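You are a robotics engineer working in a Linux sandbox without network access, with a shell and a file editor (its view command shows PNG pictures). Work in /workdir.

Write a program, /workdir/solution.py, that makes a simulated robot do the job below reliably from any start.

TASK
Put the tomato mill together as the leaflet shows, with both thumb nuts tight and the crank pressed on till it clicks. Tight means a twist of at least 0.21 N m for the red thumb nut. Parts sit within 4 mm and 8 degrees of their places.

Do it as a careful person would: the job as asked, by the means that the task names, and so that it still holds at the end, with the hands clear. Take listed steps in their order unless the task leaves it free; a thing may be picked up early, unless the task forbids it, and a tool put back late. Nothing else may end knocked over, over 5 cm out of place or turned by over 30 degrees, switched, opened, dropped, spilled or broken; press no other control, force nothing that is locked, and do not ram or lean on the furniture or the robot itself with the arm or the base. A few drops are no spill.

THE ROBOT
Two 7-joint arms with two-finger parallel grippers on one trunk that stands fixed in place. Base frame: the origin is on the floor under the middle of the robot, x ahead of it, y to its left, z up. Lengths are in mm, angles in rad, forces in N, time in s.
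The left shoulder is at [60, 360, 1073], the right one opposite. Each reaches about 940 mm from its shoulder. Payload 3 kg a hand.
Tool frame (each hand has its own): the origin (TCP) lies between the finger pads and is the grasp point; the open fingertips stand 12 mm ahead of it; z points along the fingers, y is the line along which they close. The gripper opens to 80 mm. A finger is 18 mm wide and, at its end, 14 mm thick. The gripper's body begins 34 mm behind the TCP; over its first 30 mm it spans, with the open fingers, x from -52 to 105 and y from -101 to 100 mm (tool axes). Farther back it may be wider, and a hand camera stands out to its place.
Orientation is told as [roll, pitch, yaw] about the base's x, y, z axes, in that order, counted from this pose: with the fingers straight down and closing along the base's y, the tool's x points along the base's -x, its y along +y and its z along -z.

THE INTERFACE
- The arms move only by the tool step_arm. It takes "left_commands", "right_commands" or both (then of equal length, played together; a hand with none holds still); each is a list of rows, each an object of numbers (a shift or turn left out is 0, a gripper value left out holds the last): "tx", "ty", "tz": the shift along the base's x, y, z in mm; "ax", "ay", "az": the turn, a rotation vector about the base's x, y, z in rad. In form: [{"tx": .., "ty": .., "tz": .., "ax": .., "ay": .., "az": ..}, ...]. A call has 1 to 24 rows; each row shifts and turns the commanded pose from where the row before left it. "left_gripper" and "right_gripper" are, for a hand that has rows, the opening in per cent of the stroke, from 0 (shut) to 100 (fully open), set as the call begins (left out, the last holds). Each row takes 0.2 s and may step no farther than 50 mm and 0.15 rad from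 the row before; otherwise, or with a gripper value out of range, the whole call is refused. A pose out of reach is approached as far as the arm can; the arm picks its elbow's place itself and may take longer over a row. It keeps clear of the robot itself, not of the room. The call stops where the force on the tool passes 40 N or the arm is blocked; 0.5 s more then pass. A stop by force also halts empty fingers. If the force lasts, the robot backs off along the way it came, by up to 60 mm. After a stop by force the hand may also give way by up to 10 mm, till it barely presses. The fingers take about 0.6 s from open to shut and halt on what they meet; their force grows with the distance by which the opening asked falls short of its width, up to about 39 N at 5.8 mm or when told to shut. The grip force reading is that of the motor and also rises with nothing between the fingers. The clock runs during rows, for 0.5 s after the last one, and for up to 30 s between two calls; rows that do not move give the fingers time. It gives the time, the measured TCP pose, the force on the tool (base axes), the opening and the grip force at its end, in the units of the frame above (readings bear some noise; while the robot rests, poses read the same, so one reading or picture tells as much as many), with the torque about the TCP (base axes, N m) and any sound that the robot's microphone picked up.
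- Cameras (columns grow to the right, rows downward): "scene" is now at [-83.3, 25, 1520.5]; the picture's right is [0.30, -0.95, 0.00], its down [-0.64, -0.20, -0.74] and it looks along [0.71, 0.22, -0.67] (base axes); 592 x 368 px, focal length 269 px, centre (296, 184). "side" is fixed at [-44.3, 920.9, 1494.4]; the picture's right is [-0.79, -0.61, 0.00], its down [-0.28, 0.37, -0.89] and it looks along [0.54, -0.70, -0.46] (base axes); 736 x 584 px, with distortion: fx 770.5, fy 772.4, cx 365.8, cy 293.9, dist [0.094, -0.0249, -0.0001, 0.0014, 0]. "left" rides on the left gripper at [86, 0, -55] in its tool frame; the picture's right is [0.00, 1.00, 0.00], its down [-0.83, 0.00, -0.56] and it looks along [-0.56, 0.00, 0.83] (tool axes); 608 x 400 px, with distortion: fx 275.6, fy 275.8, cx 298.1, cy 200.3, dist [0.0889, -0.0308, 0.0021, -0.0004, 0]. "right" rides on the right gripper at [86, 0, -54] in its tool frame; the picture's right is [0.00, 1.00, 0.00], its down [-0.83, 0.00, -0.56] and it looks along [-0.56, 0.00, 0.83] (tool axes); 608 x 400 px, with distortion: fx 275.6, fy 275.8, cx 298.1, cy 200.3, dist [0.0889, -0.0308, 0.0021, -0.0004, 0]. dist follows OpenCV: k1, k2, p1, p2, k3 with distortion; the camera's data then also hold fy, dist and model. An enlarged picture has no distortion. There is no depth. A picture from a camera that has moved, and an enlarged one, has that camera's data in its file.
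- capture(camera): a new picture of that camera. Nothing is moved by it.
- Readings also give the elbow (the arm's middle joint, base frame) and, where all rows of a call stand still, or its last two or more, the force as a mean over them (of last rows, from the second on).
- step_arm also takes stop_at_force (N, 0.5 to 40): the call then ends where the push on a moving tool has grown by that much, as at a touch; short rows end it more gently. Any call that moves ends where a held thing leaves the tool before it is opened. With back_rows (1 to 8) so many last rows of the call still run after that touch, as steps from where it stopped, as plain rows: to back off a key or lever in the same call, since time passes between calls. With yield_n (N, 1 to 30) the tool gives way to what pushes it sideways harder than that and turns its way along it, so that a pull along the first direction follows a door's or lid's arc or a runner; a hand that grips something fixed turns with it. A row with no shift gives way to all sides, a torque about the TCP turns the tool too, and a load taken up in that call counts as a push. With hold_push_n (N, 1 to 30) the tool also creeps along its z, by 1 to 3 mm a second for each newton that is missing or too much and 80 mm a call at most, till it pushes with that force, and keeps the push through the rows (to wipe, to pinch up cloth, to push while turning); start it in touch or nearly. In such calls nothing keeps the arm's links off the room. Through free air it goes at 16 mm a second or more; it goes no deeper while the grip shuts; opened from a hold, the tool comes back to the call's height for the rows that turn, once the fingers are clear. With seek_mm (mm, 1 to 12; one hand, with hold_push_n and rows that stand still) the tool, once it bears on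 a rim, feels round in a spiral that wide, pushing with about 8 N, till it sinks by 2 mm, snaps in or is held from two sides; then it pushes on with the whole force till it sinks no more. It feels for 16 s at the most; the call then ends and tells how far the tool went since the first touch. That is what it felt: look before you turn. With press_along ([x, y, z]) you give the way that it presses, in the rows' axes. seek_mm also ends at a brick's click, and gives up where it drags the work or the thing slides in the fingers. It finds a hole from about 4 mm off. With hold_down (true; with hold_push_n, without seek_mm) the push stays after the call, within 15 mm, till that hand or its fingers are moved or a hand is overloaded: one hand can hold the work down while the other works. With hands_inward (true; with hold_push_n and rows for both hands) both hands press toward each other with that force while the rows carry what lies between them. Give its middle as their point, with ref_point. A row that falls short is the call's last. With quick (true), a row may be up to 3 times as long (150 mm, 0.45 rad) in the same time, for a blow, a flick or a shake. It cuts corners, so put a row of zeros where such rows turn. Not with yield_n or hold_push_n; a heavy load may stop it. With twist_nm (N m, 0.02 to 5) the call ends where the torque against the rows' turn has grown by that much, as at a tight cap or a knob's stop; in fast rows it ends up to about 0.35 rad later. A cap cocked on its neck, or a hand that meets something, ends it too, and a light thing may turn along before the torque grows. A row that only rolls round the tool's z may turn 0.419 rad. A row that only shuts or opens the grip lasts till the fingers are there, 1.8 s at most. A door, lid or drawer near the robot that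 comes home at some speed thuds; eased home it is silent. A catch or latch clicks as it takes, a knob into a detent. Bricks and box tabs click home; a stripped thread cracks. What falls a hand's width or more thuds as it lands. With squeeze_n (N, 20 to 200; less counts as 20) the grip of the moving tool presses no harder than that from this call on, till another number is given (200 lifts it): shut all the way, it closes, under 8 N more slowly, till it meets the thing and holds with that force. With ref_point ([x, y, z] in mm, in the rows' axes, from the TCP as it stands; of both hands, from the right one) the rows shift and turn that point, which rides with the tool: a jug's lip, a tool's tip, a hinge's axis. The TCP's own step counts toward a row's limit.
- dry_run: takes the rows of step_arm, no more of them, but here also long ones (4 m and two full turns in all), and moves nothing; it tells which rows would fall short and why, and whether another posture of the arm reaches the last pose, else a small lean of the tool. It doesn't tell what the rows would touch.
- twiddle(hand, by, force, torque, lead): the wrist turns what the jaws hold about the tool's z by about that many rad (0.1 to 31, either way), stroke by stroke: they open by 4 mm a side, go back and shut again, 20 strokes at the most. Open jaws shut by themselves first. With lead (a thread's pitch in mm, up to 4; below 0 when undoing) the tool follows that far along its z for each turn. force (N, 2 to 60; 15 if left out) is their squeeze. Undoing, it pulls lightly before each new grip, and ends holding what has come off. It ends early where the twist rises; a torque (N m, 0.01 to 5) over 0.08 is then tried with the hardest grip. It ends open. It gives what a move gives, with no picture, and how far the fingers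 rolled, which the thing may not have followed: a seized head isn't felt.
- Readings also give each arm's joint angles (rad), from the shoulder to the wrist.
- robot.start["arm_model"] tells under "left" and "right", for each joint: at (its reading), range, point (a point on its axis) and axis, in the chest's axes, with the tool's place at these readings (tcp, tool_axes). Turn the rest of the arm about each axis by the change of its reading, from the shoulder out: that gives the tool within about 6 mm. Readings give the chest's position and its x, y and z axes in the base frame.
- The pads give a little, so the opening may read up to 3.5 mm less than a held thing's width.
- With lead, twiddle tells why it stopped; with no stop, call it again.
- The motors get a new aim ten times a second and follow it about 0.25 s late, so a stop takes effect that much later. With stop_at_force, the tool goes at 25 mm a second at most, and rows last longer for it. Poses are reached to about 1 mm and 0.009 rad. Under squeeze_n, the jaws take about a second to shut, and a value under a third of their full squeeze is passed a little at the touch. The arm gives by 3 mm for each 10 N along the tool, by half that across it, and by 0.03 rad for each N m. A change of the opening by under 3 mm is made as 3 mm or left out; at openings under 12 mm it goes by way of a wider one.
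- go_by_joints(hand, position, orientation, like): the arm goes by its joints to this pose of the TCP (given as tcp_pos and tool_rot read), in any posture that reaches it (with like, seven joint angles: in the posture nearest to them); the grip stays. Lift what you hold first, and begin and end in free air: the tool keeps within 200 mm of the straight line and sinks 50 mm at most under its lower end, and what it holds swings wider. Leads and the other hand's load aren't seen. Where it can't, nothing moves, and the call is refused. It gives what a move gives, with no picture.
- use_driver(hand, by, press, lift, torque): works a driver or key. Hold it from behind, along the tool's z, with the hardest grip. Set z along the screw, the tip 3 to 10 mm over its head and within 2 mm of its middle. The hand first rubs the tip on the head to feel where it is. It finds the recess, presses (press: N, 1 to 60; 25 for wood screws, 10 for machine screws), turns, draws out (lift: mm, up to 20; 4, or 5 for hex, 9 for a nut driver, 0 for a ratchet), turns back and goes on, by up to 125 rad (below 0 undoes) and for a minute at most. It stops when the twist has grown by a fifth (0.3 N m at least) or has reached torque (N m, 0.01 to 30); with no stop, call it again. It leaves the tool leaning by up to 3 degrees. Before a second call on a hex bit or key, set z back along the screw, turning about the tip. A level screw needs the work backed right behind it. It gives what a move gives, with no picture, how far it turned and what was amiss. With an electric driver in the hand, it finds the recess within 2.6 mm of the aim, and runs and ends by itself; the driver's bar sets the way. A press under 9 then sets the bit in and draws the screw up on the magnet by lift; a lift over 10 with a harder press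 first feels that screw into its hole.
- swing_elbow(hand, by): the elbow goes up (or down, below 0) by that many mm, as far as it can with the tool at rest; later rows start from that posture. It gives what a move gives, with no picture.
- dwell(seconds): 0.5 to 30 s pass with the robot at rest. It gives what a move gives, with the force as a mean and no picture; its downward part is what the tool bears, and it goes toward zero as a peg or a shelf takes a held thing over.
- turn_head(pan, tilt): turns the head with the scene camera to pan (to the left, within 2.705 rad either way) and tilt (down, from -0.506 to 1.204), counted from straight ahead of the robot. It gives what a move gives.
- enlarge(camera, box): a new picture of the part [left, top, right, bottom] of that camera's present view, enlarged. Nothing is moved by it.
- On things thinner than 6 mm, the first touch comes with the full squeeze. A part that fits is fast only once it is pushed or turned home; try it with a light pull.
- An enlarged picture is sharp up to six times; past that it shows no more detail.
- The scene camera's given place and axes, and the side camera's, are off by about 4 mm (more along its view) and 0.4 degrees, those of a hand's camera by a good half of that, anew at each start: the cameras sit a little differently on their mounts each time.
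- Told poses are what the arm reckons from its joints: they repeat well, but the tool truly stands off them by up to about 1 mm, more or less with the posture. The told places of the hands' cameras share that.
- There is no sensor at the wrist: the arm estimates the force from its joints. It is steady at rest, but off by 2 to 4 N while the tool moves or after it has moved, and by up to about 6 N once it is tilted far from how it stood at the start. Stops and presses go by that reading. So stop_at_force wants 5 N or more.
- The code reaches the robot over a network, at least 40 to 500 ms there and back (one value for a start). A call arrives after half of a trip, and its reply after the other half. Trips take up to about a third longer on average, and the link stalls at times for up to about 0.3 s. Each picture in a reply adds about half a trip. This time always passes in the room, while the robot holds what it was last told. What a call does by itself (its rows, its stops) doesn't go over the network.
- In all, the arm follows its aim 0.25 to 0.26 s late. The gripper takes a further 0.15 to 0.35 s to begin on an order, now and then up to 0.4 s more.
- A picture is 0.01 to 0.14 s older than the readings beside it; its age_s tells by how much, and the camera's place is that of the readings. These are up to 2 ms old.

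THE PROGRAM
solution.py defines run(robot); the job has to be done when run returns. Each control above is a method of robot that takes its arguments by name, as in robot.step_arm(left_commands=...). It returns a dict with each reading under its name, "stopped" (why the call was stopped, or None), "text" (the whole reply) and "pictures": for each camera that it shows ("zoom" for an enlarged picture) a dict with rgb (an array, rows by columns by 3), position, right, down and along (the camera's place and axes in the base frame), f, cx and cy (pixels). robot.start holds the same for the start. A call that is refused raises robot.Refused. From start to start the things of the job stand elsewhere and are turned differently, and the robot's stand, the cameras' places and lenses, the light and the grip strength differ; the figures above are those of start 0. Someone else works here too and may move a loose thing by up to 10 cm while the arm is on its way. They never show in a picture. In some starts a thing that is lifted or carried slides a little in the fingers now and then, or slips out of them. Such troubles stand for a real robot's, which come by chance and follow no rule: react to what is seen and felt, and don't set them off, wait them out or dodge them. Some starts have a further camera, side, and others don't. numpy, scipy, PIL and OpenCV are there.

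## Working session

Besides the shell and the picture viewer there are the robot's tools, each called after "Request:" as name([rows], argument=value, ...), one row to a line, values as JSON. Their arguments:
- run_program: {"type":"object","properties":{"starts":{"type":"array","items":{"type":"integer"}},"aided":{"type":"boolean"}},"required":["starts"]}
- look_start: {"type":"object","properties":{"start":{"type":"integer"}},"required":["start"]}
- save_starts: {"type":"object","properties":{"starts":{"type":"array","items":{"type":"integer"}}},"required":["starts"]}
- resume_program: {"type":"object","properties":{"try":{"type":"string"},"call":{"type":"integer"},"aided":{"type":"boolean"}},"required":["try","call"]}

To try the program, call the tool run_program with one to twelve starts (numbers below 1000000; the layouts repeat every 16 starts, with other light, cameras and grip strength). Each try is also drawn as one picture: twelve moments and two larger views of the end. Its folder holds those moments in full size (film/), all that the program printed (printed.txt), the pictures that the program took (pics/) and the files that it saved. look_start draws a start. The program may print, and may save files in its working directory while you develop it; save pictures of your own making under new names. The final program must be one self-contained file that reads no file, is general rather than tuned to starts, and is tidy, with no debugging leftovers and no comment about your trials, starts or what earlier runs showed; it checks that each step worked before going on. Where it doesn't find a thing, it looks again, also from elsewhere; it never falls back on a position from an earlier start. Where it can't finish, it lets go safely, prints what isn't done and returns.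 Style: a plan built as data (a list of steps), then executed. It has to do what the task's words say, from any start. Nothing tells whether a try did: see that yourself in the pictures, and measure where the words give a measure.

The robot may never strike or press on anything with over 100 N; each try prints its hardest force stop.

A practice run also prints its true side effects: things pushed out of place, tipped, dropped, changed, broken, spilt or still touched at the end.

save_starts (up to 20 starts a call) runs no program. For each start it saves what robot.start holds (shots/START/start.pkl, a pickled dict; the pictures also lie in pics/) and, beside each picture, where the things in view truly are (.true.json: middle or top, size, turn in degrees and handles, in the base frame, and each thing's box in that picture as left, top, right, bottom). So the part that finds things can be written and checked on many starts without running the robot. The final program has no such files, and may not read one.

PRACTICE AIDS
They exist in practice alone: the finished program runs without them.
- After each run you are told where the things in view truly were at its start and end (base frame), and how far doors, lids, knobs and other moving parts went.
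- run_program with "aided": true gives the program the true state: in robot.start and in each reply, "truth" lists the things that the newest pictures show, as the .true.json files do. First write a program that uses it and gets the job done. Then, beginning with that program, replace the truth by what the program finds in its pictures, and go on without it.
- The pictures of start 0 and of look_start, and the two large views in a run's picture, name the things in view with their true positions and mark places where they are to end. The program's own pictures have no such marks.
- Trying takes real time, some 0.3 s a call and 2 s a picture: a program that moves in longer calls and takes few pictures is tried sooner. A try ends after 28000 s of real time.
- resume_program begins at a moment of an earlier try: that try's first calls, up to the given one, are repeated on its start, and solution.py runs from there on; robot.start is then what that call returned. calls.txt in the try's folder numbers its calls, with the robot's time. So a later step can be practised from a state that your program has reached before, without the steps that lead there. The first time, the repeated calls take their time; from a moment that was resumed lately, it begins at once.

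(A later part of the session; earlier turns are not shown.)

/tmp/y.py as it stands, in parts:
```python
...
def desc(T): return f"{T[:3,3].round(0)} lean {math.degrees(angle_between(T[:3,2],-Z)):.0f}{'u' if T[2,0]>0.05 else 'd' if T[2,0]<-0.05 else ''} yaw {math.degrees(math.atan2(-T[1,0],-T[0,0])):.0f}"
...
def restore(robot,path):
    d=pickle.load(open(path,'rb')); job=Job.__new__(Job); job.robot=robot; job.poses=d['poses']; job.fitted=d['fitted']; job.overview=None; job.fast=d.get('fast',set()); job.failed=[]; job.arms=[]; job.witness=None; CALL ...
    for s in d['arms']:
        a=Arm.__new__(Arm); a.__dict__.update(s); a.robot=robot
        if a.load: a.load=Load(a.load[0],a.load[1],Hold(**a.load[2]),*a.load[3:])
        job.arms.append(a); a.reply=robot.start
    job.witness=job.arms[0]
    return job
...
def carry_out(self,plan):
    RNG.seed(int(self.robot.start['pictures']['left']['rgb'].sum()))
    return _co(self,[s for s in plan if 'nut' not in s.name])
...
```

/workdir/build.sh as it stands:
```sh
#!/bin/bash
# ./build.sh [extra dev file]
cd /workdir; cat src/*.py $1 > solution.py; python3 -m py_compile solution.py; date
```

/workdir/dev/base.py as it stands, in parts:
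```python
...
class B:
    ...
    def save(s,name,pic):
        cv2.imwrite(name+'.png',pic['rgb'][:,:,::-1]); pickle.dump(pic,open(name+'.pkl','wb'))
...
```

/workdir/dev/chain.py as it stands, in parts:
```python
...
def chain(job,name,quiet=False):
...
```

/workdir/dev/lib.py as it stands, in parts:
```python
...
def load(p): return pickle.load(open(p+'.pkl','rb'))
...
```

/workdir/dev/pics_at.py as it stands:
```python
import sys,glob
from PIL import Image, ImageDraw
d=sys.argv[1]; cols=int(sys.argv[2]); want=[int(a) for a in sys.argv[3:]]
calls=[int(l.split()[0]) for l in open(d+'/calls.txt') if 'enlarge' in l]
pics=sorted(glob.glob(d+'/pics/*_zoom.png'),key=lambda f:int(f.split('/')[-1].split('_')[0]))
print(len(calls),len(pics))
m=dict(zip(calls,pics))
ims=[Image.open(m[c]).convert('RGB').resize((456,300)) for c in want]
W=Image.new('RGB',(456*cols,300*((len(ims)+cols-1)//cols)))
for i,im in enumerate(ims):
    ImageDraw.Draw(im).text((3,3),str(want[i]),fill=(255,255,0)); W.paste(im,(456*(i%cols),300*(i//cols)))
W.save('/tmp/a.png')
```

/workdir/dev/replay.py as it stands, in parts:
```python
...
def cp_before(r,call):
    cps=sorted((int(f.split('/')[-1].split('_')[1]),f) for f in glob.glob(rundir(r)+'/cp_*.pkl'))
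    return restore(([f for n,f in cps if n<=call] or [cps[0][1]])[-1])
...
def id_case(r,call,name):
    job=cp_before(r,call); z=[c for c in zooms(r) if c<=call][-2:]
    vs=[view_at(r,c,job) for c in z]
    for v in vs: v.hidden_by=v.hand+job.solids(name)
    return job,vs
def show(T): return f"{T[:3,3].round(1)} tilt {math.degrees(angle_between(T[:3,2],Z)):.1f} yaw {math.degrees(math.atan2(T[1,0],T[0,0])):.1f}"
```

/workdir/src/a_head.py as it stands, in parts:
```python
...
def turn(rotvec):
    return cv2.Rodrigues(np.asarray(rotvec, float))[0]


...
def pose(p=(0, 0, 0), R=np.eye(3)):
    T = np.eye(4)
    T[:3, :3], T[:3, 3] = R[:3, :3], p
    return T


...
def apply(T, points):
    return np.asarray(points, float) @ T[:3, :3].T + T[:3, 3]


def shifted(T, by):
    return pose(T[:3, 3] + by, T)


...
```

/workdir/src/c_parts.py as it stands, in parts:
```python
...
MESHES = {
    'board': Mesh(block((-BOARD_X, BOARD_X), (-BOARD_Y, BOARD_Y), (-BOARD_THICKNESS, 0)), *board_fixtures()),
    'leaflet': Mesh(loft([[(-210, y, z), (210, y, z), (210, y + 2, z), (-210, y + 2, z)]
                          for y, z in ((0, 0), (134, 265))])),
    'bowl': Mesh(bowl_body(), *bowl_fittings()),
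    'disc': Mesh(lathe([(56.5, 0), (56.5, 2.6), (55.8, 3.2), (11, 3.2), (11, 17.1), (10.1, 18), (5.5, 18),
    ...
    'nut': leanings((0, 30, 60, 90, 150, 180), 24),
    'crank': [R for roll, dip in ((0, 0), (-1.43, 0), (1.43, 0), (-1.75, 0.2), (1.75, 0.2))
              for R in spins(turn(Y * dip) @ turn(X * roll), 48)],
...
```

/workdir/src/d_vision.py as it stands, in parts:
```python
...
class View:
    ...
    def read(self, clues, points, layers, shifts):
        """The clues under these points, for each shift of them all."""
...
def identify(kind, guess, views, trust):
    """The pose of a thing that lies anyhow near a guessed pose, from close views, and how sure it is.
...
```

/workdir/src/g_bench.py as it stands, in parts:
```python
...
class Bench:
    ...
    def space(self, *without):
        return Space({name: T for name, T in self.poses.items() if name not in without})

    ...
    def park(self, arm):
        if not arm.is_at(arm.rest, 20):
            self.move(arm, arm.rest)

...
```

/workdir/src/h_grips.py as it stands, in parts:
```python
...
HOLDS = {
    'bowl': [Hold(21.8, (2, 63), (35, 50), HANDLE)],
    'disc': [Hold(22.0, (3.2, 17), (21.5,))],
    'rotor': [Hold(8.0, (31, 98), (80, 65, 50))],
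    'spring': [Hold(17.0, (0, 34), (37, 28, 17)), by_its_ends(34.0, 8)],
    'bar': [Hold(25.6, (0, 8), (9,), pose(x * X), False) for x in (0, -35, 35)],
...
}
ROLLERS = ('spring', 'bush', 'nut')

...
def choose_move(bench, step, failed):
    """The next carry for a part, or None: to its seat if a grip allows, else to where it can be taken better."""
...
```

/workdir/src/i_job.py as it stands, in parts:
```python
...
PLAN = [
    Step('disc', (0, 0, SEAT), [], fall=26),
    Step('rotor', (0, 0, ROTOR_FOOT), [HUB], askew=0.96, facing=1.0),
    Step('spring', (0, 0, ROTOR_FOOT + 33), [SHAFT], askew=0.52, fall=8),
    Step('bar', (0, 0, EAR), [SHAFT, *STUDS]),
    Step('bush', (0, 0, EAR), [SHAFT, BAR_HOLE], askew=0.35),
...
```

Request:
run_program(starts=[400,401,402,403,404,405,406,407])

```text
start 400: the program ran to its end; ended at 1172 s after 834 calls; force stops 0; side effects: none; picture: runs/057_start400/film.png
truly, at the start (base frame, mm): tomato mill bowl middle [692.0, -1.0, 829.0], turned -90.0 degrees; sieve disc middle [607.0, 222.0, 763.0], turned 97.0 degrees; mill rotor middle [853.0, 274.0, 796.0], turned 167.0 degrees; short spring middle [843.0, 355.0, 771.0], turned -109.0 degrees; cross bar middle [788.0, -301.0, 764.0], turned -90.0 degrees; bearing bush middle [675.0, 396.0, 761.0], turned -55.0 degrees; red thumb nut middle [667.0, -287.0, 762.0], turned -138.0 degrees; red thumb nut middle [683.0, -175.0, 762.0], turned -3.0 degrees; mill crank middle [599.0, -264.0, 767.0], turned 93.0 degrees
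truly, at the end (base frame, mm): tomato mill bowl middle [692.0, -1.0, 829.0], turned -90.0 degrees; sieve disc middle [721.0, -1.0, 825.0], turned 37.0 degrees; mill rotor middle [721.0, -1.0, 871.0], turned 166.0 degrees; short spring middle [722.0, -1.0, 871.0], turned -108.0 degrees; cross bar middle [721.0, -1.0, 891.0], turned -90.0 degrees; bearing bush middle [721.0, -1.0, 896.0], turned -85.0 degrees; red thumb nut middle [667.0, -287.0, 762.0], turned -138.0 degrees; red thumb nut middle [683.0, -175.0, 762.0], turned -3.0 degrees; mill crank middle [675.0, 179.0, 767.0], turned 93.0 degrees; grey prep board middle [686.0, -2.0, 754.0], turned -90.0 degrees
induced over disc
disc: the disc has slipped out
induced entered spring
spring: the spring has slipped out
induced over bar
bar: the bar has slipped out
induced threaded bush
induced swing crank
crank: the crank has slipped out
Traceback (most recent call last):
  File "solution.py", line 1961, in attempt2
    try: _at(self,step)
         ~~~^^^^^^^^^^^
  File "solution.py", line 1900, in attempt
    try: _do(self,step)
         ~~~^^^^^^^^^^^
  File "solution.py", line 1718, in attempt
    self.find_part(step)
    ~~~~~~~~~~~~~~^^^^^^
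  File "solution.py", line 1714, in find_part
    self.locate(step.name)
    ~~~~~~~~~~~^^^^^^^^^^^
  File "solution.py", line 1183, in locate
    self.search(name)
    ~~~~~~~~~~~^^^^^^
  File "solution.py", line 1176, in search
    raise Setback(f'the {name} is nowhere to be seen')
<run_path>.Setback: the crank is nowhere to be seen

During handling of the above exception, another exception occurred:

Traceback (most recent call last):
  File "solution.py", line 1911, in run
    try: _run(Proxy(robot))
         ~~~~^^^^^^^^^^^^^^
  File "solution.py", line 1813, in run
    undone = job.carry_out(PLAN)
  File "solution.py", line 1957, in carry_out
    return _co(self,[s for s in plan if 'nut' not in s.name])
  File "solution.py", line 1763, in carry_out
    self.attempt(step)
    ~~~~~~~~~~~~^^^^^^
  File "solution.py", line 1964, in attempt2
    if LOST[0]>0: raise RuntimeError('lost '+step.name)
                  ^^^^^^^^^^^^^^^^^^^^^^^^^^^^^^^^^^^^^
RuntimeError: lost crank
end cpu 192 MB 260

start 401: the program ran to its end; ended at 766 s after 443 calls; force stops 0; side effects: none; picture: runs/057_start401/film.png
truly, at the start (base frame, mm): tomato mill bowl middle [651.0, -20.0, 829.0], turned -90.0 degrees; sieve disc middle [634.0, 233.0, 763.0], turned 113.0 degrees; mill rotor middle [749.0, 393.0, 800.0], turned 99.0 degrees; short spring middle [777.0, 149.0, 771.0], turned 3.0 degrees; cross bar middle [745.0, -320.0, 764.0], turned -90.0 degrees; bearing bush middle [530.0, 366.0, 761.0], turned -70.0 degrees; red thumb nut middle [575.0, -188.0, 762.0], turned -3.0 degrees; red thumb nut middle [697.0, -324.0, 762.0], turned -105.0 degrees; mill crank middle [502.0, -325.0, 767.0], turned -102.0 degrees; grey prep board middle [645.0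, -20.0, 754.0], turned -90.0 degrees
truly, at the end (base frame, mm): tomato mill bowl middle [651.0, -20.0, 829.0], turned -90.0 degrees; sieve disc middle [682.0, -12.0, 832.0], turned 88.0 degrees; mill rotor middle [749.0, 393.0, 800.0], turned 99.0 degrees; short spring middle [777.0, 149.0, 771.0], turned 3.0 degrees; cross bar middle [745.0, -320.0, 764.0], turned -90.0 degrees; bearing bush middle [530.0, 366.0, 761.0], turned -70.0 degrees; red thumb nut middle [575.0, -188.0, 762.0], turned -3.0 degrees; red thumb nut middle [697.0, -324.0, 762.0], turned -105.0 degrees; mill crank middle [502.0, -325.0, 767.0], turned -102.0 degrees
induced swing disc
disc: the disc has slipped out
disc: no hand can get at the disc
disc: no hand can get at the disc
disc: no hand can get at the disc
disc: no hand can get at the disc
disc: no hand can get at the disc
disc: no hand can get at the disc
disc: no hand can get at the disc
disc: no hand can get at the disc
disc: no hand can get at the disc
disc: no hand can get at the disc
disc: no hand can get at the disc
disc: no hand can get at the disc
disc: no hand can get at the disc
disc: no hand can get at the disc
disc: no hand can get at the disc
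disc: no hand can get at the disc
disc: no hand can get at the disc
disc: no hand can get at the disc
disc: no hand can get at the disc
Not fitted: disc, rotor, spring, bar, bush, crank
end cpu 260 MB 258

start 402: the program ran to its end; ended at 1525 s after 1094 calls; force stops 0; side effects: mill crank was dropped, not set down; mill disc was dropped, not set down; mill rotor was dropped, not set down; mill bar was dropped, not set down; picture: runs/057_start402/film.png
truly, at the start (base frame, mm): tomato mill bowl middle [601.0, -20.0, 829.0], turned -90.0 degrees; sieve disc middle [475.0, 354.0, 763.0], turned -58.0 degrees; mill rotor middle [770.0, 260.0, 790.0], turned 2.0 degrees; short spring middle [642.0, 131.0, 771.0], turned 5.0 degrees; cross bar middle [695.0, -320.0, 764.0], turned -90.0 degrees; bearing bush middle [722.0, 350.0, 761.0], turned 75.0 degrees; red thumb nut middle [547.0, -296.0, 762.0], turned -177.0 degrees; red thumb nut middle [564.0, -358.0, 762.0], turned -158.0 degrees; mill crank middle [428.0, -265.0, 759.0], turned -165.0 degrees; grey prep board middle [595.0, -20.0, 754.0], turned -90.0 degrees
truly, at the end (base frame, mm): tomato mill bowl middle [601.0, -20.0, 829.0], turned -90.0 degrees; sieve disc middle [630.0, -19.0, 825.0], turned 68.0 degrees; mill rotor middle [631.0, -22.0, 872.0], turned -86.0 degrees; short spring middle [631.0, -22.0, 872.0], turned 61.0 degrees; cross bar middle [631.0, -21.0, 891.0], turned -90.0 degrees; bearing bush middle [630.0, -22.0, 897.0], turned 113.0 degrees; red thumb nut middle [547.0, -296.0, 762.0], turned -177.0 degrees; red thumb nut middle [564.0, -358.0, 762.0], turned -158.0 degrees; mill crank middle [634.0, -57.0, 927.0], turned -84.0 degrees
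induced over disc
disc: the disc has slipped out
induced swing rotor
rotor: the rotor has slipped out
induced entered spring
spring: the spring has slipped out
induced swing bar
bar: the bar has slipped out
induced over bar
bar: the bar has slipped out
induced swing bush
bush: the bush has slipped out
induced swing crank
crank: the crank has slipped out
induced entered crank
crank: the crank does not go down
The mill is put together.
end cpu 181 MB 261

start 403: the program ran to its end; ended at 864 s after 515 calls; force stops 0; side effects: none; picture: runs/057_start403/film.png
truly, at the start (base frame, mm): tomato mill bowl middle [501.0, 30.0, 829.0], turned -90.0 degrees; sieve disc middle [392.0, 287.0, 763.0], turned -122.0 degrees; mill rotor middle [679.0, 307.0, 793.0], turned -160.0 degrees; short spring middle [399.0, 407.0, 771.0], turned 75.0 degrees; cross bar middle [595.0, -270.0, 764.0], turned -90.0 degrees; bearing bush middle [650.0, 392.0, 761.0], turned -4.0 degrees; red thumb nut middle [422.0, -316.0, 762.0], turned -127.0 degrees; red thumb nut middle [541.0, -182.0, 762.0], turned -54.0 degrees; mill crank middle [532.0, -351.0, 767.0], turned 109.0 degrees; grey prep board middle [495.0, 30.0, 754.0], turned -90.0 degrees; leaflet middle [790.0, -213.0, 873.0], turned -90.0 degrees
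truly, at the end (base frame, mm): tomato mill bowl middle [501.0, 30.0, 829.0], turned -90.0 degrees; sieve disc middle [527.0, 22.0, 816.0], turned -131.0 degrees; mill rotor middle [679.0, 307.0, 793.0], turned -160.0 degrees; short spring middle [399.0, 407.0, 771.0], turned 75.0 degrees; cross bar middle [595.0, -270.0, 764.0], turned -90.0 degrees; bearing bush middle [650.0, 392.0, 761.0], turned -4.0 degrees; red thumb nut middle [422.0, -316.0, 762.0], turned -127.0 degrees; red thumb nut middle [541.0, -182.0, 762.0], turned -54.0 degrees; mill crank middle [532.0, -351.0, 767.0], turned 109.0 degrees
disc: the disc has slipped out
induced swing disc
disc: the disc has slipped out
disc: no hand can get at the disc
disc: no hand can get at the disc
disc: no hand can get at the disc
disc: no hand can get at the disc
disc: no hand can get at the disc
disc: no hand can get at the disc
disc: no hand can get at the disc
disc: no hand can get at the disc
disc: no hand can get at the disc
disc: no hand can get at the disc
disc: no hand can get at the disc
disc: no hand can get at the disc
disc: no hand can get at the disc
disc: no hand can get at the disc
disc: no hand can get at the disc
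disc: no hand can get at the disc
disc: no hand can get at the disc
disc: no hand can get at the disc
Not fitted: disc, rotor, spring, bar, bush, crank
end cpu 259 MB 248

start 404: the program ran to its end; ended at 1284 s after 869 calls; force stops 0; side effects: none; picture: runs/057_start404/film.png
truly, at the start (base frame, mm): tomato mill bowl middle [701.0, 30.0, 829.0], turned -90.0 degrees; sieve disc middle [545.0, 299.0, 763.0], turned -160.0 degrees; mill rotor middle [815.0, 247.0, 800.0], turned 5.0 degrees; short spring middle [789.0, 422.0, 771.0], turned -143.0 degrees; cross bar middle [795.0, -270.0, 764.0], turned -90.0 degrees; bearing bush middle [822.0, 362.0, 761.0], turned 48.0 degrees; red thumb nut middle [578.0, -188.0, 762.0], turned 80.0 degrees; red thumb nut middle [518.0, -152.0, 755.0], turned -90.0 degrees; mill crank middle [573.0, -290.0, 767.0], turned -114.0 degrees; grey prep board middle [695.0, 30.0, 754.0], turned -90.0 degrees
truly, at the end (base frame, mm): tomato mill bowl middle [701.0, 30.0, 829.0], turned -90.0 degrees; sieve disc middle [730.0, 30.0, 825.0], turned -87.0 degrees; mill rotor middle [730.0, 28.0, 872.0], turned -91.0 degrees; short spring middle [729.0, 28.0, 872.0], turned -66.0 degrees; cross bar middle [731.0, 29.0, 891.0], turned -90.0 degrees; bearing bush middle [730.0, 28.0, 897.0], turned -67.0 degrees; red thumb nut middle [578.0, -188.0, 762.0], turned 80.0 degrees; red thumb nut middle [518.0, -152.0, 755.0], turned -90.0 degrees; mill crank middle [730.0, -6.0, 927.0], turned -90.0 degrees
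induced entered rotor
rotor: the rotor does not go down
induced entered spring
spring: the spring has slipped out
induced entered bar
bar: the bar has slipped out
crank: the crank is not where it was
induced swing crank
crank: the crank has slipped out
The mill is put together.
end cpu 155 MB 261

start 405: the program ran to its end; ended at 1363 s after 950 calls; force stops 0; side effects: none; picture: runs/057_start405/film.png
truly, at the start (base frame, mm): tomato mill bowl middle [584.0, -52.0, 824.0], turned 177.0 degrees; sieve disc middle [595.0, 255.0, 763.0], turned -90.0 degrees; mill rotor middle [672.0, 412.0, 800.0], turned 160.0 degrees; short spring middle [539.0, 377.0, 771.0], turned -14.0 degrees; cross bar middle [771.0, -295.0, 764.0], turned -90.0 degrees; bearing bush middle [783.0, 405.0, 761.0], turned 120.0 degrees; red thumb nut middle [529.0, -320.0, 762.0], turned -12.0 degrees; red thumb nut middle [604.0, -280.0, 762.0], turned -151.0 degrees; mill crank middle [613.0, -353.0, 767.0], turned 37.0 degrees; grey prep board middle [670.0, 5.0, 754.0], turned -90.0 degrees
truly, at the end (base frame, mm): tomato mill bowl middle [584.0, -52.0, 824.0], turned 177.0 degrees; sieve disc middle [637.0, 123.0, 763.0], turned 20.0 degrees; mill rotor middle [672.0, 412.0, 800.0], turned 160.0 degrees; short spring middle [539.0, 377.0, 771.0], turned -14.0 degrees; cross bar middle [771.0, -295.0, 764.0], turned -90.0 degrees; bearing bush middle [783.0, 405.0, 761.0], turned 120.0 degrees; red thumb nut middle [529.0, -320.0, 762.0], turned -12.0 degrees; red thumb nut middle [604.0, -280.0, 762.0], turned -151.0 degrees; mill crank middle [613.0, -353.0, 767.0], turned 37.0 degrees
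induced swing disc
disc: the disc has slipped out
disc: the fingers did not get the disc
disc: the fingers did not get the disc
disc: the fingers did not get the disc
disc: the fingers did not get the disc
disc: the fingers did not get the disc
disc: the fingers did not get the disc
disc: the fingers did not get the disc
disc: the fingers did not get the disc
disc: the fingers did not get the disc
disc: the fingers did not get the disc
disc: the fingers did not get the disc
disc: the fingers did not get the disc
disc: the fingers did not get the disc
disc: the fingers did not get the disc
disc: the fingers did not get the disc
disc: the fingers did not get the disc
disc: the fingers did not get the disc
disc: the fingers did not get the disc
disc: the fingers did not get the disc
Not fitted: disc, rotor, spring, bar, bush, crank
end cpu 167 MB 264

start 406: the program ran to its end; ended at 1408 s after 886 calls; force stops 0; side effects: mill disc was dropped, not set down; mill crank was dropped, not set down; picture: runs/057_start406/film.png
truly, at the start (base frame, mm): tomato mill bowl middle [551.0, -20.0, 829.0], turned -90.0 degrees; sieve disc middle [441.0, 214.0, 763.0], turned -20.0 degrees; mill rotor middle [700.0, 328.0, 803.0], turned 42.0 degrees; short spring middle [696.0, 235.0, 771.0], turned 7.0 degrees; cross bar middle [645.0, -320.0, 764.0], turned -90.0 degrees; bearing bush middle [489.0, 322.0, 761.0], turned -22.0 degrees; red thumb nut middle [535.0, -194.0, 762.0], turned 167.0 degrees; red thumb nut middle [387.0, -203.0, 762.0], turned 10.0 degrees; mill crank middle [381.0, -267.0, 760.0], turned -134.0 degrees; grey prep board middle [545.0, -20.0, 754.0], turned -90.0 degrees
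truly, at the end (base frame, mm): tomato mill bowl middle [551.0, -20.0, 829.0], turned -90.0 degrees; sieve disc middle [580.0, -20.0, 825.0], turned 24.0 degrees; mill rotor middle [581.0, -22.0, 871.0], turned -91.0 degrees; short spring middle [581.0, -20.0, 872.0], turned 27.0 degrees; cross bar middle [580.0, -21.0, 891.0], turned -90.0 degrees; bearing bush middle [581.0, -22.0, 896.0], turned 23.0 degrees; red thumb nut middle [515.0, -134.0, 762.0], turned -152.0 degrees; red thumb nut middle [387.0, -203.0, 762.0], turned 10.0 degrees; mill crank middle [581.0, -56.0, 927.0], turned -90.0 degrees
induced over disc
disc: the disc has slipped out
induced entered rotor
rotor: the rotor has slipped out
induced entered spring
spring: the spring has slipped out
induced over bar
bar: the bar has slipped out
induced entered bush
bush: the bush has slipped out
induced swing crank
crank: the crank has slipped out
induced swing crank
crank: the crank has slipped out
crank: the crank has slipped out
The mill is put together.
end cpu 182 MB 256

start 407: the program ran to its end; ended at 1825 s after 1226 calls; force stops 0; side effects: mill crank was dropped, not set down; mill rotor was dropped, not set down; mill disc was dropped, not set down; picture: runs/057_start407/film.png
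truly, at the start (base frame, mm): tomato mill bowl middle [494.0, 11.0, 829.0], turned -91.0 degrees; sieve disc middle [372.0, 248.0, 763.0], turned 25.0 degrees; mill rotor middle [676.0, 237.0, 793.0], turned 110.0 degrees; short spring middle [394.0, 357.0, 771.0], turned 10.0 degrees; cross bar middle [584.0, -290.0, 764.0], turned -91.0 degrees; bearing bush middle [615.0, 339.0, 761.0], turned 162.0 degrees; red thumb nut middle [498.0, -153.0, 762.0], turned -119.0 degrees; red thumb nut middle [523.0, -239.0, 762.0], turned -177.0 degrees; mill crank middle [438.0, -321.0, 767.0], turned -151.0 degrees; grey prep board middle [488.0, 11.0, 754.0], turned -91.0 degrees; leaflet middle [806.0, -210.0, 873.0], turned -91.0 degrees
truly, at the end (base frame, mm): tomato mill bowl middle [494.0, 11.0, 829.0], turned -91.0 degrees; sieve disc middle [523.0, 10.0, 825.0], turned -4.0 degrees; mill rotor middle [523.0, 9.0, 871.0], turned -90.0 degrees; short spring middle [522.0, 9.0, 871.0], turned 5.0 degrees; cross bar middle [523.0, 11.0, 891.0], turned -91.0 degrees; bearing bush middle [523.0, 10.0, 897.0], turned -154.0 degrees; red thumb nut middle [571.0, -202.0, 769.0], turned -65.0 degrees; red thumb nut middle [568.0, -257.0, 764.0], turned -177.0 degrees; mill crank middle [523.0, -24.0, 928.0], turned -90.0 degrees
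induced swing disc
disc: the disc has slipped out
induced swing rotor
rotor: the rotor has slipped out
induced entered rotor
rotor: the rotor does not go down
induced entered spring
spring: the spring has slipped out
induced entered bar
bar: the bar has slipped out
induced entered bush
bush: the bush has slipped out
induced swing crank
crank: the crank has slipped out
induced swing crank
crank: the crank has slipped out
The mill is put together.
end cpu 198 MB 261
```

```bash
cd /workdir
for s in 401 403 405; do echo == $s; grep -A16 -m1 "INDUCED DROP swing disc" runs/057_start$s/log.txt | cut -c1-200; done; echo == 400; grep -A40 "INDUCED DROP swing crank" runs/057_start400/log.txt | cut -c1-160; ls runs/057_start405/film
```

```text
== 401
[204] INDUCED DROP swing disc [-31.9   3.  212.6] tilt 0.2 yaw 166.7
[207] SETBACK Setback('the disc has slipped out')
[214]   id 0.68 bowl [680.  -20.4 754.2] tilt 0.1 yaw -90.0
[214] STEP disc
[220]   id 0.74 disc [682.4 -10.2 822.6] tilt 15.7 yaw -89.1
[220] NO MOVE disc 7.8s
[220] SETBACK Setback('no hand can get at the disc')
[226]   id 0.75 bowl [679.7 -20.4 754. ] tilt 0.1 yaw -89.9
[226] STEP disc
[232]   id 0.73 disc [682.5 -10.3 822.1] tilt 15.5 yaw -89.2
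[232] NO MOVE disc 8.5s
[232] SETBACK Setback('no hand can get at the disc')
[238]   id 0.73 bowl [680.1 -20.7 754.1] tilt 0.2 yaw -90.0
[238] STEP disc
[244]   id 0.75 disc [682.6 -10.2 822. ] tilt 15.5 yaw -89.7
[244] NO MOVE disc 7.8s
[244] SETBACK Setback('no hand can get at the disc')
== 403
[288] INDUCED DROP swing disc [-77.2 -20.4 226.8] tilt 0.4 yaw -179.5
[291] SETBACK Setback('the disc has slipped out')
[298]   id 0.68 bowl [530.   29.9 754.5] tilt 0.1 yaw -89.9
[298] STEP disc
[304]   id 0.67 disc [527.4  22.3 821.5] tilt 12.1 yaw -92.2
[304] NO MOVE disc 7.9s
[304] SETBACK Setback('no hand can get at the disc')
[310]   id 0.81 bowl [529.8  29.8 754.3] tilt 0.1 yaw -89.9
[310] STEP disc
[316]   id 0.67 disc [527.5  22.3 821.7] tilt 12.0 yaw -93.2
[316] NO MOVE disc 8.1s
[316] SETBACK Setback('no hand can get at the disc')
[322]   id 0.80 bowl [530.   30.  754.4] tilt 0.1 yaw -90.0
[322] STEP disc
[328]   id 0.67 disc [527.6  22.4 821.7] tilt 12.0 yaw -95.0
[328] NO MOVE disc 8.1s
[328] SETBACK Setback('no hand can get at the disc')
== 405
[202] INDUCED DROP swing disc [ -29.9 -181.8  225.7] tilt 3.3 yaw -94.7
[203]    * step_arm [] left [611.2, 106.4, 990.8] F [-0.4, -2.4, 0.5] M [0.13, 0.05, -0.07] gap 34.7 {'stopped': None, 'heard': 'thud'}
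[205] SETBACK Setback('the disc has slipped out')
[212]   id 0.80 bowl [587.9 -85.  749.3] tilt 5.1 yaw 177.0
[212] STEP disc
[218]   id 0.45 disc [583.1 -80.5 810.4] tilt 5.6 yaw 176.9
[269]   id 0.70 disc [636.3 122.2 767.5] tilt 0.0 yaw -90.6
[269] MOVE disc left c1.7 ask 0 [636. 122. 789.] lean 0 yaw -105 -> FIT [582. -81. 852.] lean 5d yaw -63 1.1s
[276]   id 0.80 bowl [587.7 -84.7 749.5] tilt 5.1 yaw 177.0
[281]    confirm 0.73 n1 d [-0.22 -0.27  0.3 ] r [-0.28 -0.03  0.01]
[290] SETBACK Setback('the fingers did not get the disc')
[298]   id 0.79 bowl [587.8 -84.6 749.3] tilt 5.1 yaw 176.9
[298] STEP disc
[305]   id 0.70 disc [636.5 122.3 767.4] tilt 0.0 yaw -90.2
[305] MOVE disc left c1.9 ask 0 [636. 122. 789.] lean 0 yaw 180 -> FIT [582. -81. 852.] lean 5d yaw -63 1.0s
[312]   id 0.80 bowl [588.  -84.8 749.5] tilt 5.1 yaw 177.0
[317]    confirm 0.71 n1 d [-0.8   0.19  0.29] r [ 0.16  0.21 -0.  ]
== 400
[556] INDUCED DROP swing crank [-153.1  -33.5  221.2] tilt 0.2 yaw 6.2
[559] SETBACK Setback('the crank has slipped out')
[566]   id 0.69 bowl [720.9  -1.2 753.8] tilt 0.1 yaw -89.6
[566] STEP crank
[572]   id 0.00 crank [714.1  -4.1 900.5] tilt 4.3 yaw -89.2
[622]   id 0.21 crank [681.1 148.4 734.4] tilt 2.9 yaw 95.7
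[628]   id 0.16 crank [734.5 238.4 738.7] tilt 6.6 yaw -158.7
[636]   id 0.00 crank [ 523.3 -364.7  758.5] tilt 80.6 yaw -89.1
[689]   id 0.16 crank [735.8 235.7 739.7] tilt 7.2 yaw -158.2
[695]   id 0.20 crank [682.2 146.2 729.3] tilt 5.4 yaw 95.4
[701]   id 0.14 crank [644.7 159.9 743.2] tilt 4.6 yaw 60.8
[753]   id 0.21 crank [679.5 146.6 736.2] tilt 4.0 yaw 94.1
[759]   id 0.15 crank [735.5 236.8 739.9] tilt 6.9 yaw -159.6
[765]   id 0.14 crank [654.7 277.1 743.3] tilt 14.3 yaw -67.7
[817]   id 0.21 crank [680.7 146.6 746.9] tilt 13.3 yaw 91.4
[826]   id 0.00 crank [ 528.6 -323.8  760.6] tilt 88.0 yaw 89.8
[834]   id 0.00 crank [492.6  33.8 751.5] tilt 61.8 yaw -88.3
[834] SETBACK Setback('the crank is nowhere to be seen')
00_0s.png
01_35s.png
02_86s.png
03_134s.png
04_215s.png
05_333s.png
06_459s.png
07_709s.png
08_831s.png
09_974s.png
10_1198s.png
11_1363s.png
```

```bash
cd /workdir && python3 dev/pics_at.py runs/057_start400 3 $(grep enlarge runs/057_start400/calls.txt | awk '($1>615&&$1<623)||($1>689&&$1<696){print $1}') && cp /tmp/a.png /tmp/b.png && python3 dev/pics_at.py runs/057_start405 2 $(grep enlarge runs/057_start405/calls.txt | awk '($1>262&&$1<270){print $1}') && cp /tmp/a.png /tmp/c.png && python3 dev/pics_at.py runs/057_start403 2 $(grep enlarge runs/057_start403/calls.txt | awk '($1>298&&$1<305){print $1}') && python3 -c "
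from PIL import Image
a=[Image.open(f'/tmp/{k}.png') for k in 'bca']
W=Image.new('RGB',(1368,900)); W.paste(a[0],(0,0)); W.paste(a[1],(456,300)); W.paste(a[2],(0,600)); W.save('/tmp/a.png')"
```

```text
249 249
222 222
168 168
```

View /tmp/a.png

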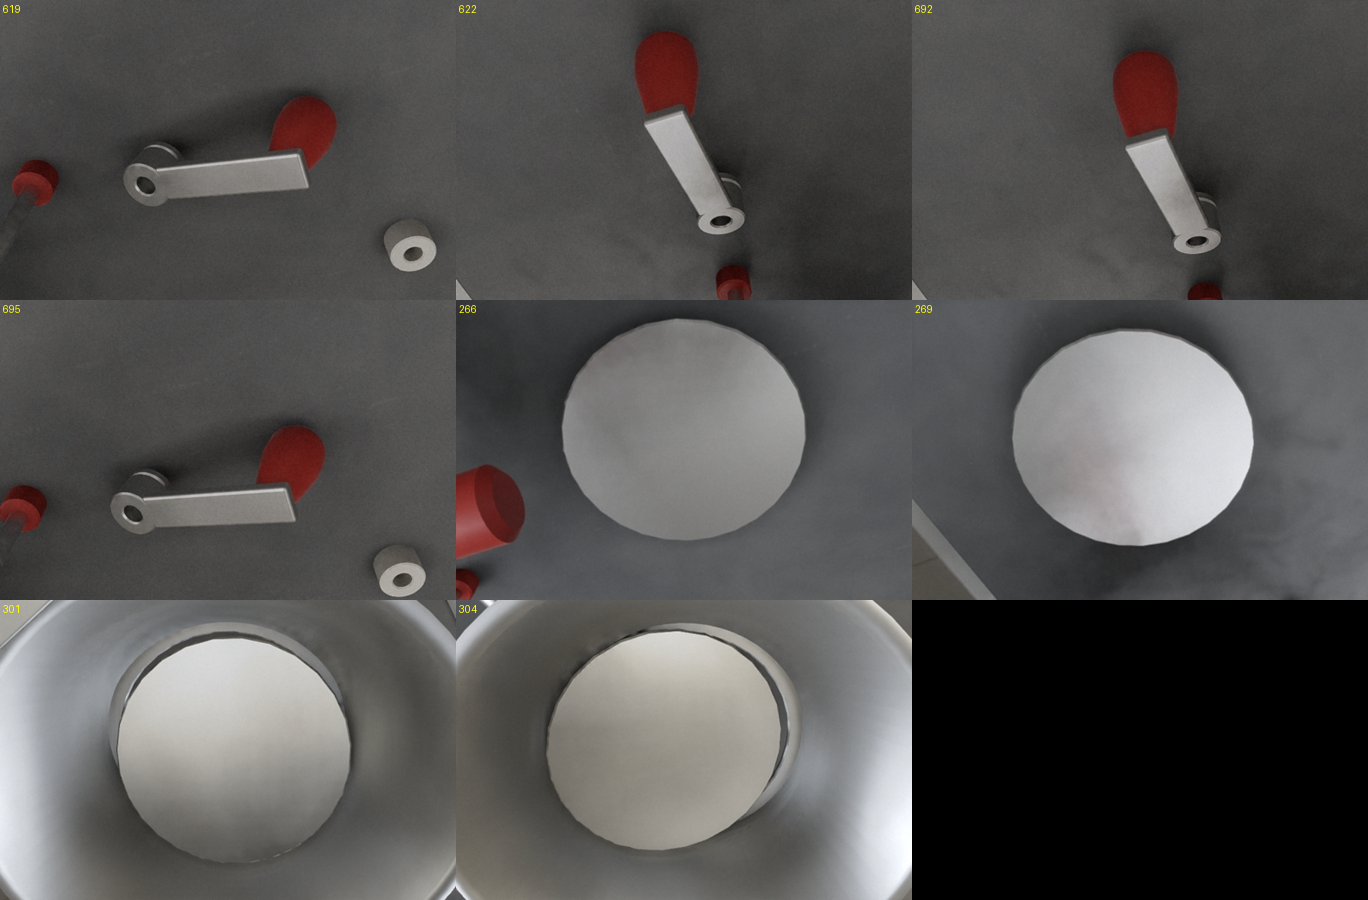

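```bash
cd /workdir && cat dev/chain.py; sed -n 1,40p dev/cases.py; ls runs/057_start400/*.pkl | tail -3
```

```text
import sys; sys.path.insert(0,'/workdir/dev')
from lib import *
def settled(kind,T):
    m=MESHES[kind]; tilt=angle_between(T[:3,2],Z); c=apply(T,m.middle)
    if tilt<0.5 and kind!='rotor': R=swing(T[:3,2],Z)
    elif 1.2<tilt<2.0 and kind in ROLLERS: R=swing(T[:3,2],unit(flat(T[:3,2])))
    else: return T
    T=nudged(T,np.r_[0,0,0,rotvec(R)],c); return shifted(T,Z*(754-apply(T,m.verts)[:,2].min()))
def chain(job,name,quiet=False):
    step=[s for s in PLAN if s.name==name][0]; failed=[]; out=[]
    for k in range(8):
        t=time.process_time()
        try: m=choose_move(job,step,failed)
        except Setback as e: out.append(str(e)); break
        if m is None:
            bowl=job.poses['bowl']; loose={p:apply(T,MESHES[kind_of(p)].middle) for p,T in job.poses.items() if p in PARTS and not job.on_mill(p)}
            sh=way_to_slide(job.space('bowl',*job.fitted),bowl,list(loose.values())) if name in loose and np.linalg.norm(flat(loose[name]-bowl[:3,3]))<230 else None
            if sh is None: out.append('no slide'); break
            mv=best_move(job.space('bowl'),job.arms,'bowl',bowl,lambda l:askew(l)<0.5,lambda a,l:(0.0,None),[])
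            if mv is None: out.append('no handle grip'); break
            out.append(f'SLIDE {sh[:2].round(0)} {mv.arm.name} {desc(mv.pick)} c{mv.cost:.1f} {time.process_time()-t:.1f}s'); job.place('bowl',shifted(bowl,sh)); continue
        failed.append(m); T=m.leave@m.load.pose
        out.append(f"{m.arm.name} c{m.cost:.1f} ask {math.degrees(askew(m.load)):.0f} {desc(m.pick)} -> {'FIT' if m.fits else 'relay t%.0f'%math.degrees(angle_between(T[:3,2],Z))} {desc(m.leave)} {time.process_time()-t:.1f}s")
        if m.fits: break
        job.poses[name]=settled(kind_of(name),T)
    return out
if __name__=='__main__':
    for a in sys.argv[1:]:
        job=restore('/workdir/runs/'+a); name=a.split('/')[-1].split('_',2)[2][:-4].replace('_',' ')
        print(a); print('   '+'\n   '.join(chain(job,name)))
"""make: fixed set of dropped poses near the mill; run: plan each, print failures"""
import sys; sys.path.insert(0,'/workdir/dev')
from chain import *
WAYS={'spring':[turn(Y*math.pi/2)]*2+[np.eye(3)],'bush':[turn(Y*math.radians(a)) for a in (0,90,180)],'nut':[turn(Y*math.radians(a)) for a in (0,90,180)],'bar':[np.eye(3)],'disc':[np.eye(3)],
 'crank':[turn(Y*d)@turn(X*r) for r,d in ((0,0),(-1.43,0),(1.43,0),(0,0),(-1.43,0),(1.43,0),(-1.75,.2),(1.75,.2))],'rotor':[turn(Y*math.radians(a)) for a in (20,40,70,125)]}
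def make(n):
    rng=np.random.default_rng(5); out=[]
    runs=sorted(glob.glob('/workdir/runs/033_*')+glob.glob('/workdir/runs/035_*')+glob.glob('/workdir/runs/030_*')+glob.glob('/workdir/runs/040_*'))
    while len(out)<n:
        r=runs[rng.integers(len(runs))]; st=PLAN[min(7,rng.integers(10))]; kind=kind_of(st.name)
        cps=sorted((int(f.split('/')[-1].split('_')[1]),f) for f in glob.glob(r+'/cp_*_'+st.name.replace(' ','_')+'.pkl'))
        if not cps: continue
        job=restore(cps[0][1])
        if st.name not in job.poses: continue
        m=MESHES[kind]; p0=job.poses[st.name][:3,3]; b=job.poses['bowl'][:3,3]
        p=b+turn(Z*rng.normal()*0.35)@unit(flat(p0-b))*rng.uniform(105,220)
        R=turn(Z*rng.uniform(0,6.28))@WAYS[kind][rng.integers(len(WAYS[kind]))]
        T=pose(p-R@m.middle,R); loc=apply(inverse(job.poses['board']),apply(T,m.verts))
        on=(np.abs(loc[:,0])<440)&(np.abs(loc[:,1])<160)
        if on.any() and not on.all() or loc[:,1].min()<-195: continue
        T=shifted(T,Z*(-loc[:,2].min()-14*(not on.any())))
        if cdist(apply(T,m.cloud)[::5],job.space(st.name).things).min()<3: continue
        out.append((cps[0][1],st.name,T))
    pickle.dump(out,open('/workdir/data/cases.pkl','wb'))
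def case(k):
    cp,name,T=pickle.load(open('/workdir/data/cases.pkl','rb'))[k]; job=restore(cp); job.poses[name]=T; return job,name
if __name__=='__main__':
    if sys.argv[1]=='make': make(int(sys.argv[2]))
    else:
        for k in eval(sys.argv[1]):
            job,name=case(k); T=job.poses[name]; b=job.poses['bowl'][:3,3]; t=time.process_time(); out=chain(job,name); ok='FIT' in out[-1]
            c=apply(T,MESHES[kind_of(name)].middle)-b
            print('OK ' if ok else 'BAD',k,len(out),name,'r %.0f'%np.hypot(*c[:2]),c[:2].round(0),'tilt %.0f'%math.degrees(angle_between(T[:3,2],Z)),'top',T[:2,2].round(1),'%.0fs'%(time.process_time()-t),'|',[o for o in out if not o.startswith(('left','right'))] if len(sys.argv)>2 or not ok else '')
runs/057_start400/cp_498_crank.pkl
runs/057_start400/cp_520_crank.pkl
runs/057_start400/cp_566_crank.pkl
```

```bash
cd /workdir && python3 - <<'E'
p='src/c_parts.py'
s=open(p).read()
s=s.replace("((0, 0), (-1.43, 0), (1.43, 0), (-1.75, 0.2), (1.75, 0.2))","((0, 0), (-1.43, 0), (1.43, 0), (-1.75, 0.2), (1.75, 0.2), (math.pi, -0.37))")
open(p,'w').write(s)
p='src/h_grips.py'
s=open(p).read()
s=s.replace("ROLLERS = ('spring', 'bush', 'nut')","ROLLERS = ('spring', 'bush', 'nut', 'crank')  # if upside down, these are first laid on their side")
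open(p,'w').write(s)
E
awk 'length>120' src/*.py
cat > /tmp/t.py <<'E'
exec(open('/workdir/dev/replay.py').read())
from chain import chain
r='057_start400'
job,vs=id_case(r,622,'crank')
T,s=identify('crank',pose((679,146,754),turn(Z*1.6)),vs,0.0); print(s,show(T))
job.poses['crank']=T
print('\n'.join(chain(job,'crank')[:1]))
rng=np.random.default_rng(0)
for k in range(10):
    job=cp_before(r,622); R=turn(Z*rng.uniform(0,6.28))@turn(Y*-0.37)@turn(X*math.pi)
    p=apply(job.poses['board'],(rng.uniform(170,380),rng.uniform(-120,40),0)); T=pose(p,R); T=shifted(T,Z*(754-apply(T,MESHES['crank'].verts)[:,2].min()))
    job.poses['crank']=T; m=choose_move(job,PLAN[-1],[]); L=m.leave@m.load.pose
    print(p.round(),m.arm.name,HOLDS['crank'].index(m.load.hold) if 0 else [h is m.load.hold for h in HOLDS['crank']].index(True),desc(m.pick),'->',desc(m.leave),'up in part',L[2,:3].round(2),'low',(apply(L,MESHES['crank'].verts)[:,2].min()-754).round(1))
E
PYTHONPATH=dev timeout 500 python3 -u /tmp/t.py
```

```text
Traceback (most recent call last):
  File "/tmp/t.py", line 1, in <module>
    exec(open('/workdir/dev/replay.py').read())
    ~~~~^^^^^^^^^^^^^^^^^^^^^^^^^^^^^^^^^^^^^^^
  File "<string>", line 1, in <module>
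  File "<string>", line 5, in <module>
  File "/workdir/src/a_head.py", line 11, in <module>
    import cv2
ModuleNotFoundError: No module named 'cv2'
```

```bash
cd /workdir && sed -i "1i import sys; sys.path.insert(0,'/workdir/dev')" /tmp/t.py && sed -i "s/^from chain import chain/import chain as C; chain=C.chain/" /tmp/t.py && sed -i "s/^print('\\\\n'.join(chain.*//" /tmp/t.py && timeout 550 python3 -u /tmp/t.py
```

```text
0.7190985711814771 [675.4 142.1 775.8] tilt 158.9 yaw 92.9
[ 576. -229.  753.] left 0 [ 573. -233.  768.] lean 9d yaw 49 -> [638. 240. 769.] lean 45u yaw 30 up in part [ 0.97 -0.   -0.26] low 0.5Traceback (most recent call last):
  File "/tmp/t.py", line 13, in <module>
    job.poses['crank']=T; m=choose_move(job,PLAN[-1],[]); L=m.leave@m.load.pose
                                                            ^^^^^^^
AttributeError: 'NoneType' object has no attribute 'leave'
```

```bash
cd /workdir && python3 - <<'E'
s=open('/tmp/t.py').read()
s=s.replace("m=choose_move(job,PLAN[-1],[]); L=m.leave@m.load.pose","""near=cdist(apply(T,MESHES['crank'].cloud),job.space('crank').things).min()
    if near<3: continue
    t=time.process_time(); m=choose_move(job,PLAN[-1],[]); print('near %.0f  %.0fs'%(near,time.process_time()-t),end=' ')
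    if m is None: print('none',p.round()); continue
    L=m.leave@m.load.pose""").replace("range(10)","range(14)")
open('/tmp/t.py','w').write(s)
E
timeout 550 python3 -u /tmp/t.py
```

```text
0.7190985711814771 [675.4 142.1 775.8] tilt 158.9 yaw 92.9
near 83  3s [ 576. -229.  753.] left 0 [ 573. -233.  768.] lean 9d yaw 49 -> [638. 240. 769.] lean 45u yaw 30 up in part [ 0.97 -0.   -0.26] low 0.5
near 14  5s none [ 658. -325.  753.]
near 63  5s none [ 571. -343.  753.]
near 71  4s [ 575. -261.  753.] left 1 [ 553. -193.  769.] lean 39u yaw 108 -> [612. 225. 828.] lean 30d yaw -150 up in part [ 1.  0. -0.] low -0.7
near 5  5s none [ 675. -315.  753.]
near 57  6s [ 592. -254.  753.] left 0 [ 590. -258.  769.] lean 41u yaw 68 -> [649. 246. 769.] lean 41u yaw 30 up in part [ 0.36  0.   -0.93] low 0.2
near 22  5s none [ 620. -282.  753.]
near 39  5s none [ 720. -358.  753.]
near 20  4s [ 622. -292.  753.] left 1 [ 577. -236.  769.] lean 44u yaw 129 -> [612. 225. 828.] lean 25d yaw -150 up in part [1. 0. 0.] low -0.7
```

```bash
cd /workdir && python3 - <<'E'
s=open('/tmp/t.py').read()
s=s.replace("job=cp_before(r,622); R=","job=restore(sorted(glob.glob('/workdir/runs/052_*/cp_*_crank.pkl'))[k]); R=")
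open('/tmp/t.py','w').write(s)
E
timeout 550 python3 -u /tmp/t.py
```

```text
0.7190985711814771 [675.4 142.1 775.8] tilt 158.9 yaw 92.9
near 151  4s [ 378. -196.  755.] right 1 [ 332. -250.  771.] lean 19u yaw -131 -> [ 419. -274.  830.] lean 50d yaw 150 up in part [ 1.  0. -0.] low 1.0
near 105  3s [ 458. -293.  755.] right 1 [ 403. -337.  771.] lean 19u yaw -142 -> [ 419. -274.  830.] lean 50d yaw 150 up in part [ 1.  0. -0.] low 1.0
near 122  4s [ 426. -361.  753.] right 1 [ 491. -389.  771.] lean 39u yaw -24 -> [ 473. -265.  829.] lean 30d yaw 150 up in part [ 1.  0. -0.] low -0.3
near 28  4s [ 542. -197.  753.] right 1 [ 587. -252.  771.] lean 44u yaw -51 -> [ 473. -265.  829.] lean 25d yaw 150 up in part [ 1.  0. -0.] low -0.3
near 74  4s [ 512. -371.  753.] right 1 [ 544. -308.  771.] lean 34u yaw 63 -> [ 473. -265.  829.] lean 35d yaw 150 up in part [ 1.  0. -0.] low -0.3
near 127  4s [ 575. -260.  753.] right 1 [ 553. -193.  769.] lean 39u yaw 108 -> [ 624. -300.  828.] lean 30d yaw 90 up in part [ 1.  0. -0.] low -0.8
near 33  4s [ 674. -312.  753.] right 1 [ 725. -262.  772.] lean 25u yaw 33 -> [ 614. -314.  827.] lean 45d yaw 150 up in part [ 0.97  0.26 -0.  ] low -0.8
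near 32  4s [ 730. -251.  753.] right 1 [ 677. -298.  769.] lean 44u yaw -139 -> [ 624. -300.  828.] lean 25d yaw 90 up in part [1. 0. 0.] low -0.8
near 21  4s [ 632. -332.  753.] right 1 [ 703. -341.  769.] lean 29u yaw -7 -> [ 577. -289.  828.] lean 40d yaw 120 up in part [ 1.  0. -0.] low -0.6
near 158  4s [ 550. -270.  753.] right 1 [ 523. -336.  771.] lean 39u yaw -112 -> [ 578. -290.  829.] lean 30d yaw 120 up in part [ 1.  0. -0.] low -0.6
near 143  4s [ 578. -299.  753.] right 1 [ 565. -369.  769.] lean 19u yaw -100 -> [ 574. -292.  828.] lean 50d yaw 150 up in part [ 1.  0. -0.] low -0.6
near 42  4s [ 625. -376.  753.] right 1 [ 554. -369.  776.] lean 47u yaw 157 -> [ 518. -281.  822.] lean 25d yaw 150 up in part [ 0.87  0.5  -0.  ] low -0.4
near 143  4s [ 527. -309.  753.] right 1 [ 482. -254.  771.] lean 44u yaw 129 -> [ 525. -261.  829.] lean 25d yaw 120 up in part [1. 0. 0.] low -0.4
```

```bash
cd /workdir && cat > /tmp/x.py <<'E'
def _run(robot):
    job=restore(robot,'/workdir/runs/057_start400/cp_566_crank.pkl')
    print(job.carry_out(PLAN[-1:]))
    for a in job.arms: job.park(a)
E
cat dev/x_log.py /tmp/x.py > /tmp/y.py; ./build.sh /tmp/y.py
```

```text
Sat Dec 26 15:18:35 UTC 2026
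```

Request:
resume_program(try="057_start400", call=566)

```text
start 400: the program ran to its end; ended at 1315 s after 337 calls; force stops 0; side effects: none; picture: runs/058_start400/film.png
truly, at the start (base frame, mm): tomato mill bowl middle [692.0, -1.0, 829.0], turned -90.0 degrees; sieve disc middle [607.0, 222.0, 763.0], turned 97.0 degrees; mill rotor middle [853.0, 274.0, 796.0], turned 167.0 degrees; short spring middle [843.0, 355.0, 771.0], turned -109.0 degrees; cross bar middle [788.0, -301.0, 764.0], turned -90.0 degrees; bearing bush middle [675.0, 396.0, 761.0], turned -55.0 degrees; red thumb nut middle [667.0, -287.0, 762.0], turned -138.0 degrees; red thumb nut middle [683.0, -175.0, 762.0], turned -3.0 degrees; mill crank middle [599.0, -264.0, 767.0], turned 93.0 degrees
truly, at the end (base frame, mm): tomato mill bowl middle [692.0, -2.0, 829.0], turned -90.0 degrees; sieve disc middle [722.0, -1.0, 825.0], turned 37.0 degrees; mill rotor middle [722.0, 0.0, 871.0], turned 166.0 degrees; short spring middle [723.0, -1.0, 871.0], turned -108.0 degrees; cross bar middle [722.0, -1.0, 891.0], turned -90.0 degrees; bearing bush middle [723.0, 0.0, 897.0], turned -81.0 degrees; red thumb nut middle [667.0, -287.0, 762.0], turned -138.0 degrees; red thumb nut middle [683.0, -175.0, 762.0], turned -3.0 degrees; mill crank middle [746.0, 24.0, 928.0], turned 46.0 degrees
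crank: the crank has slipped out
[]
end cpu 75 MB 247
```

```bash
cd /workdir && grep -E "MOVE|id .* crank|SETBACK|FITTED|heard" runs/058_start400/log.txt | cut -c1-200
```

```text
[572]   id 0.00 crank [716.   -2.9 907.5] tilt 6.0 yaw -90.8
[622]   id 0.71 crank [675.5 141.8 775.8] tilt 159.0 yaw 92.9
[622] MOVE crank left c7.7 ask 115 [674. 213. 770.] lean 44u yaw 83 -> relay t90 [616. 221. 828.] lean 25d yaw -150 3.9s
[649]   id 0.18 crank [643.7 249.4 811.5] tilt 107.3 yaw -59.4
[700]   id 0.69 crank [640.8 223.2 764.8] tilt 82.0 yaw -58.6
[700] MOVE crank left c8.3 ask 35 [627. 215. 776.] lean 49u yaw -131 -> relay t5 [622. 264. 774.] lean 30d yaw -150 1.1s
[724]   id 0.72 crank [616.7 260.1 753.7] tilt 0.0 yaw -76.8
[724] MOVE crank left c0.1 ask 0 [617. 260. 768.] lean 0 yaw -77 -> FIT [721.  -1. 919.] lean 0 yaw -90 0.5s
[756] SETBACK Setback('the crank has slipped out')
[769]   id 0.00 crank [715.5  -3.3 906.9] tilt 7.6 yaw -90.7
[819]   id 0.72 crank [640.9 355.  763.8] tilt 82.2 yaw -111.2
[819] MOVE crank left c5.6 ask 40 [649. 284. 770.] lean 42u yaw -21 -> relay t5 [607. 257. 789.] lean 35d yaw -150 1.2s
[843]   id 0.66 crank [639.9 203.1 753.7] tilt 0.0 yaw 122.5
[843] MOVE crank left c2.1 ask 0 [640. 203. 768.] lean 0 yaw -57 -> FIT [721.  -1. 919.] lean 0 yaw -135 0.3s
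[887]    * step_arm ['hold_push_n'] left [722.7, -0.9, 919.1] F [-3.2, 1.5, 25.3] M [0.25, 0.35, -0.07] gap 21.6 {'stopped': None, 'heard': 'snap'}
[902]   id 0.73 crank [723.7   1.2 904.8] tilt 0.0 yaw 46.0
[902] FITTED crank [-1.9  3.1 -0.4] tilt 0.1 yaw 135.7
```

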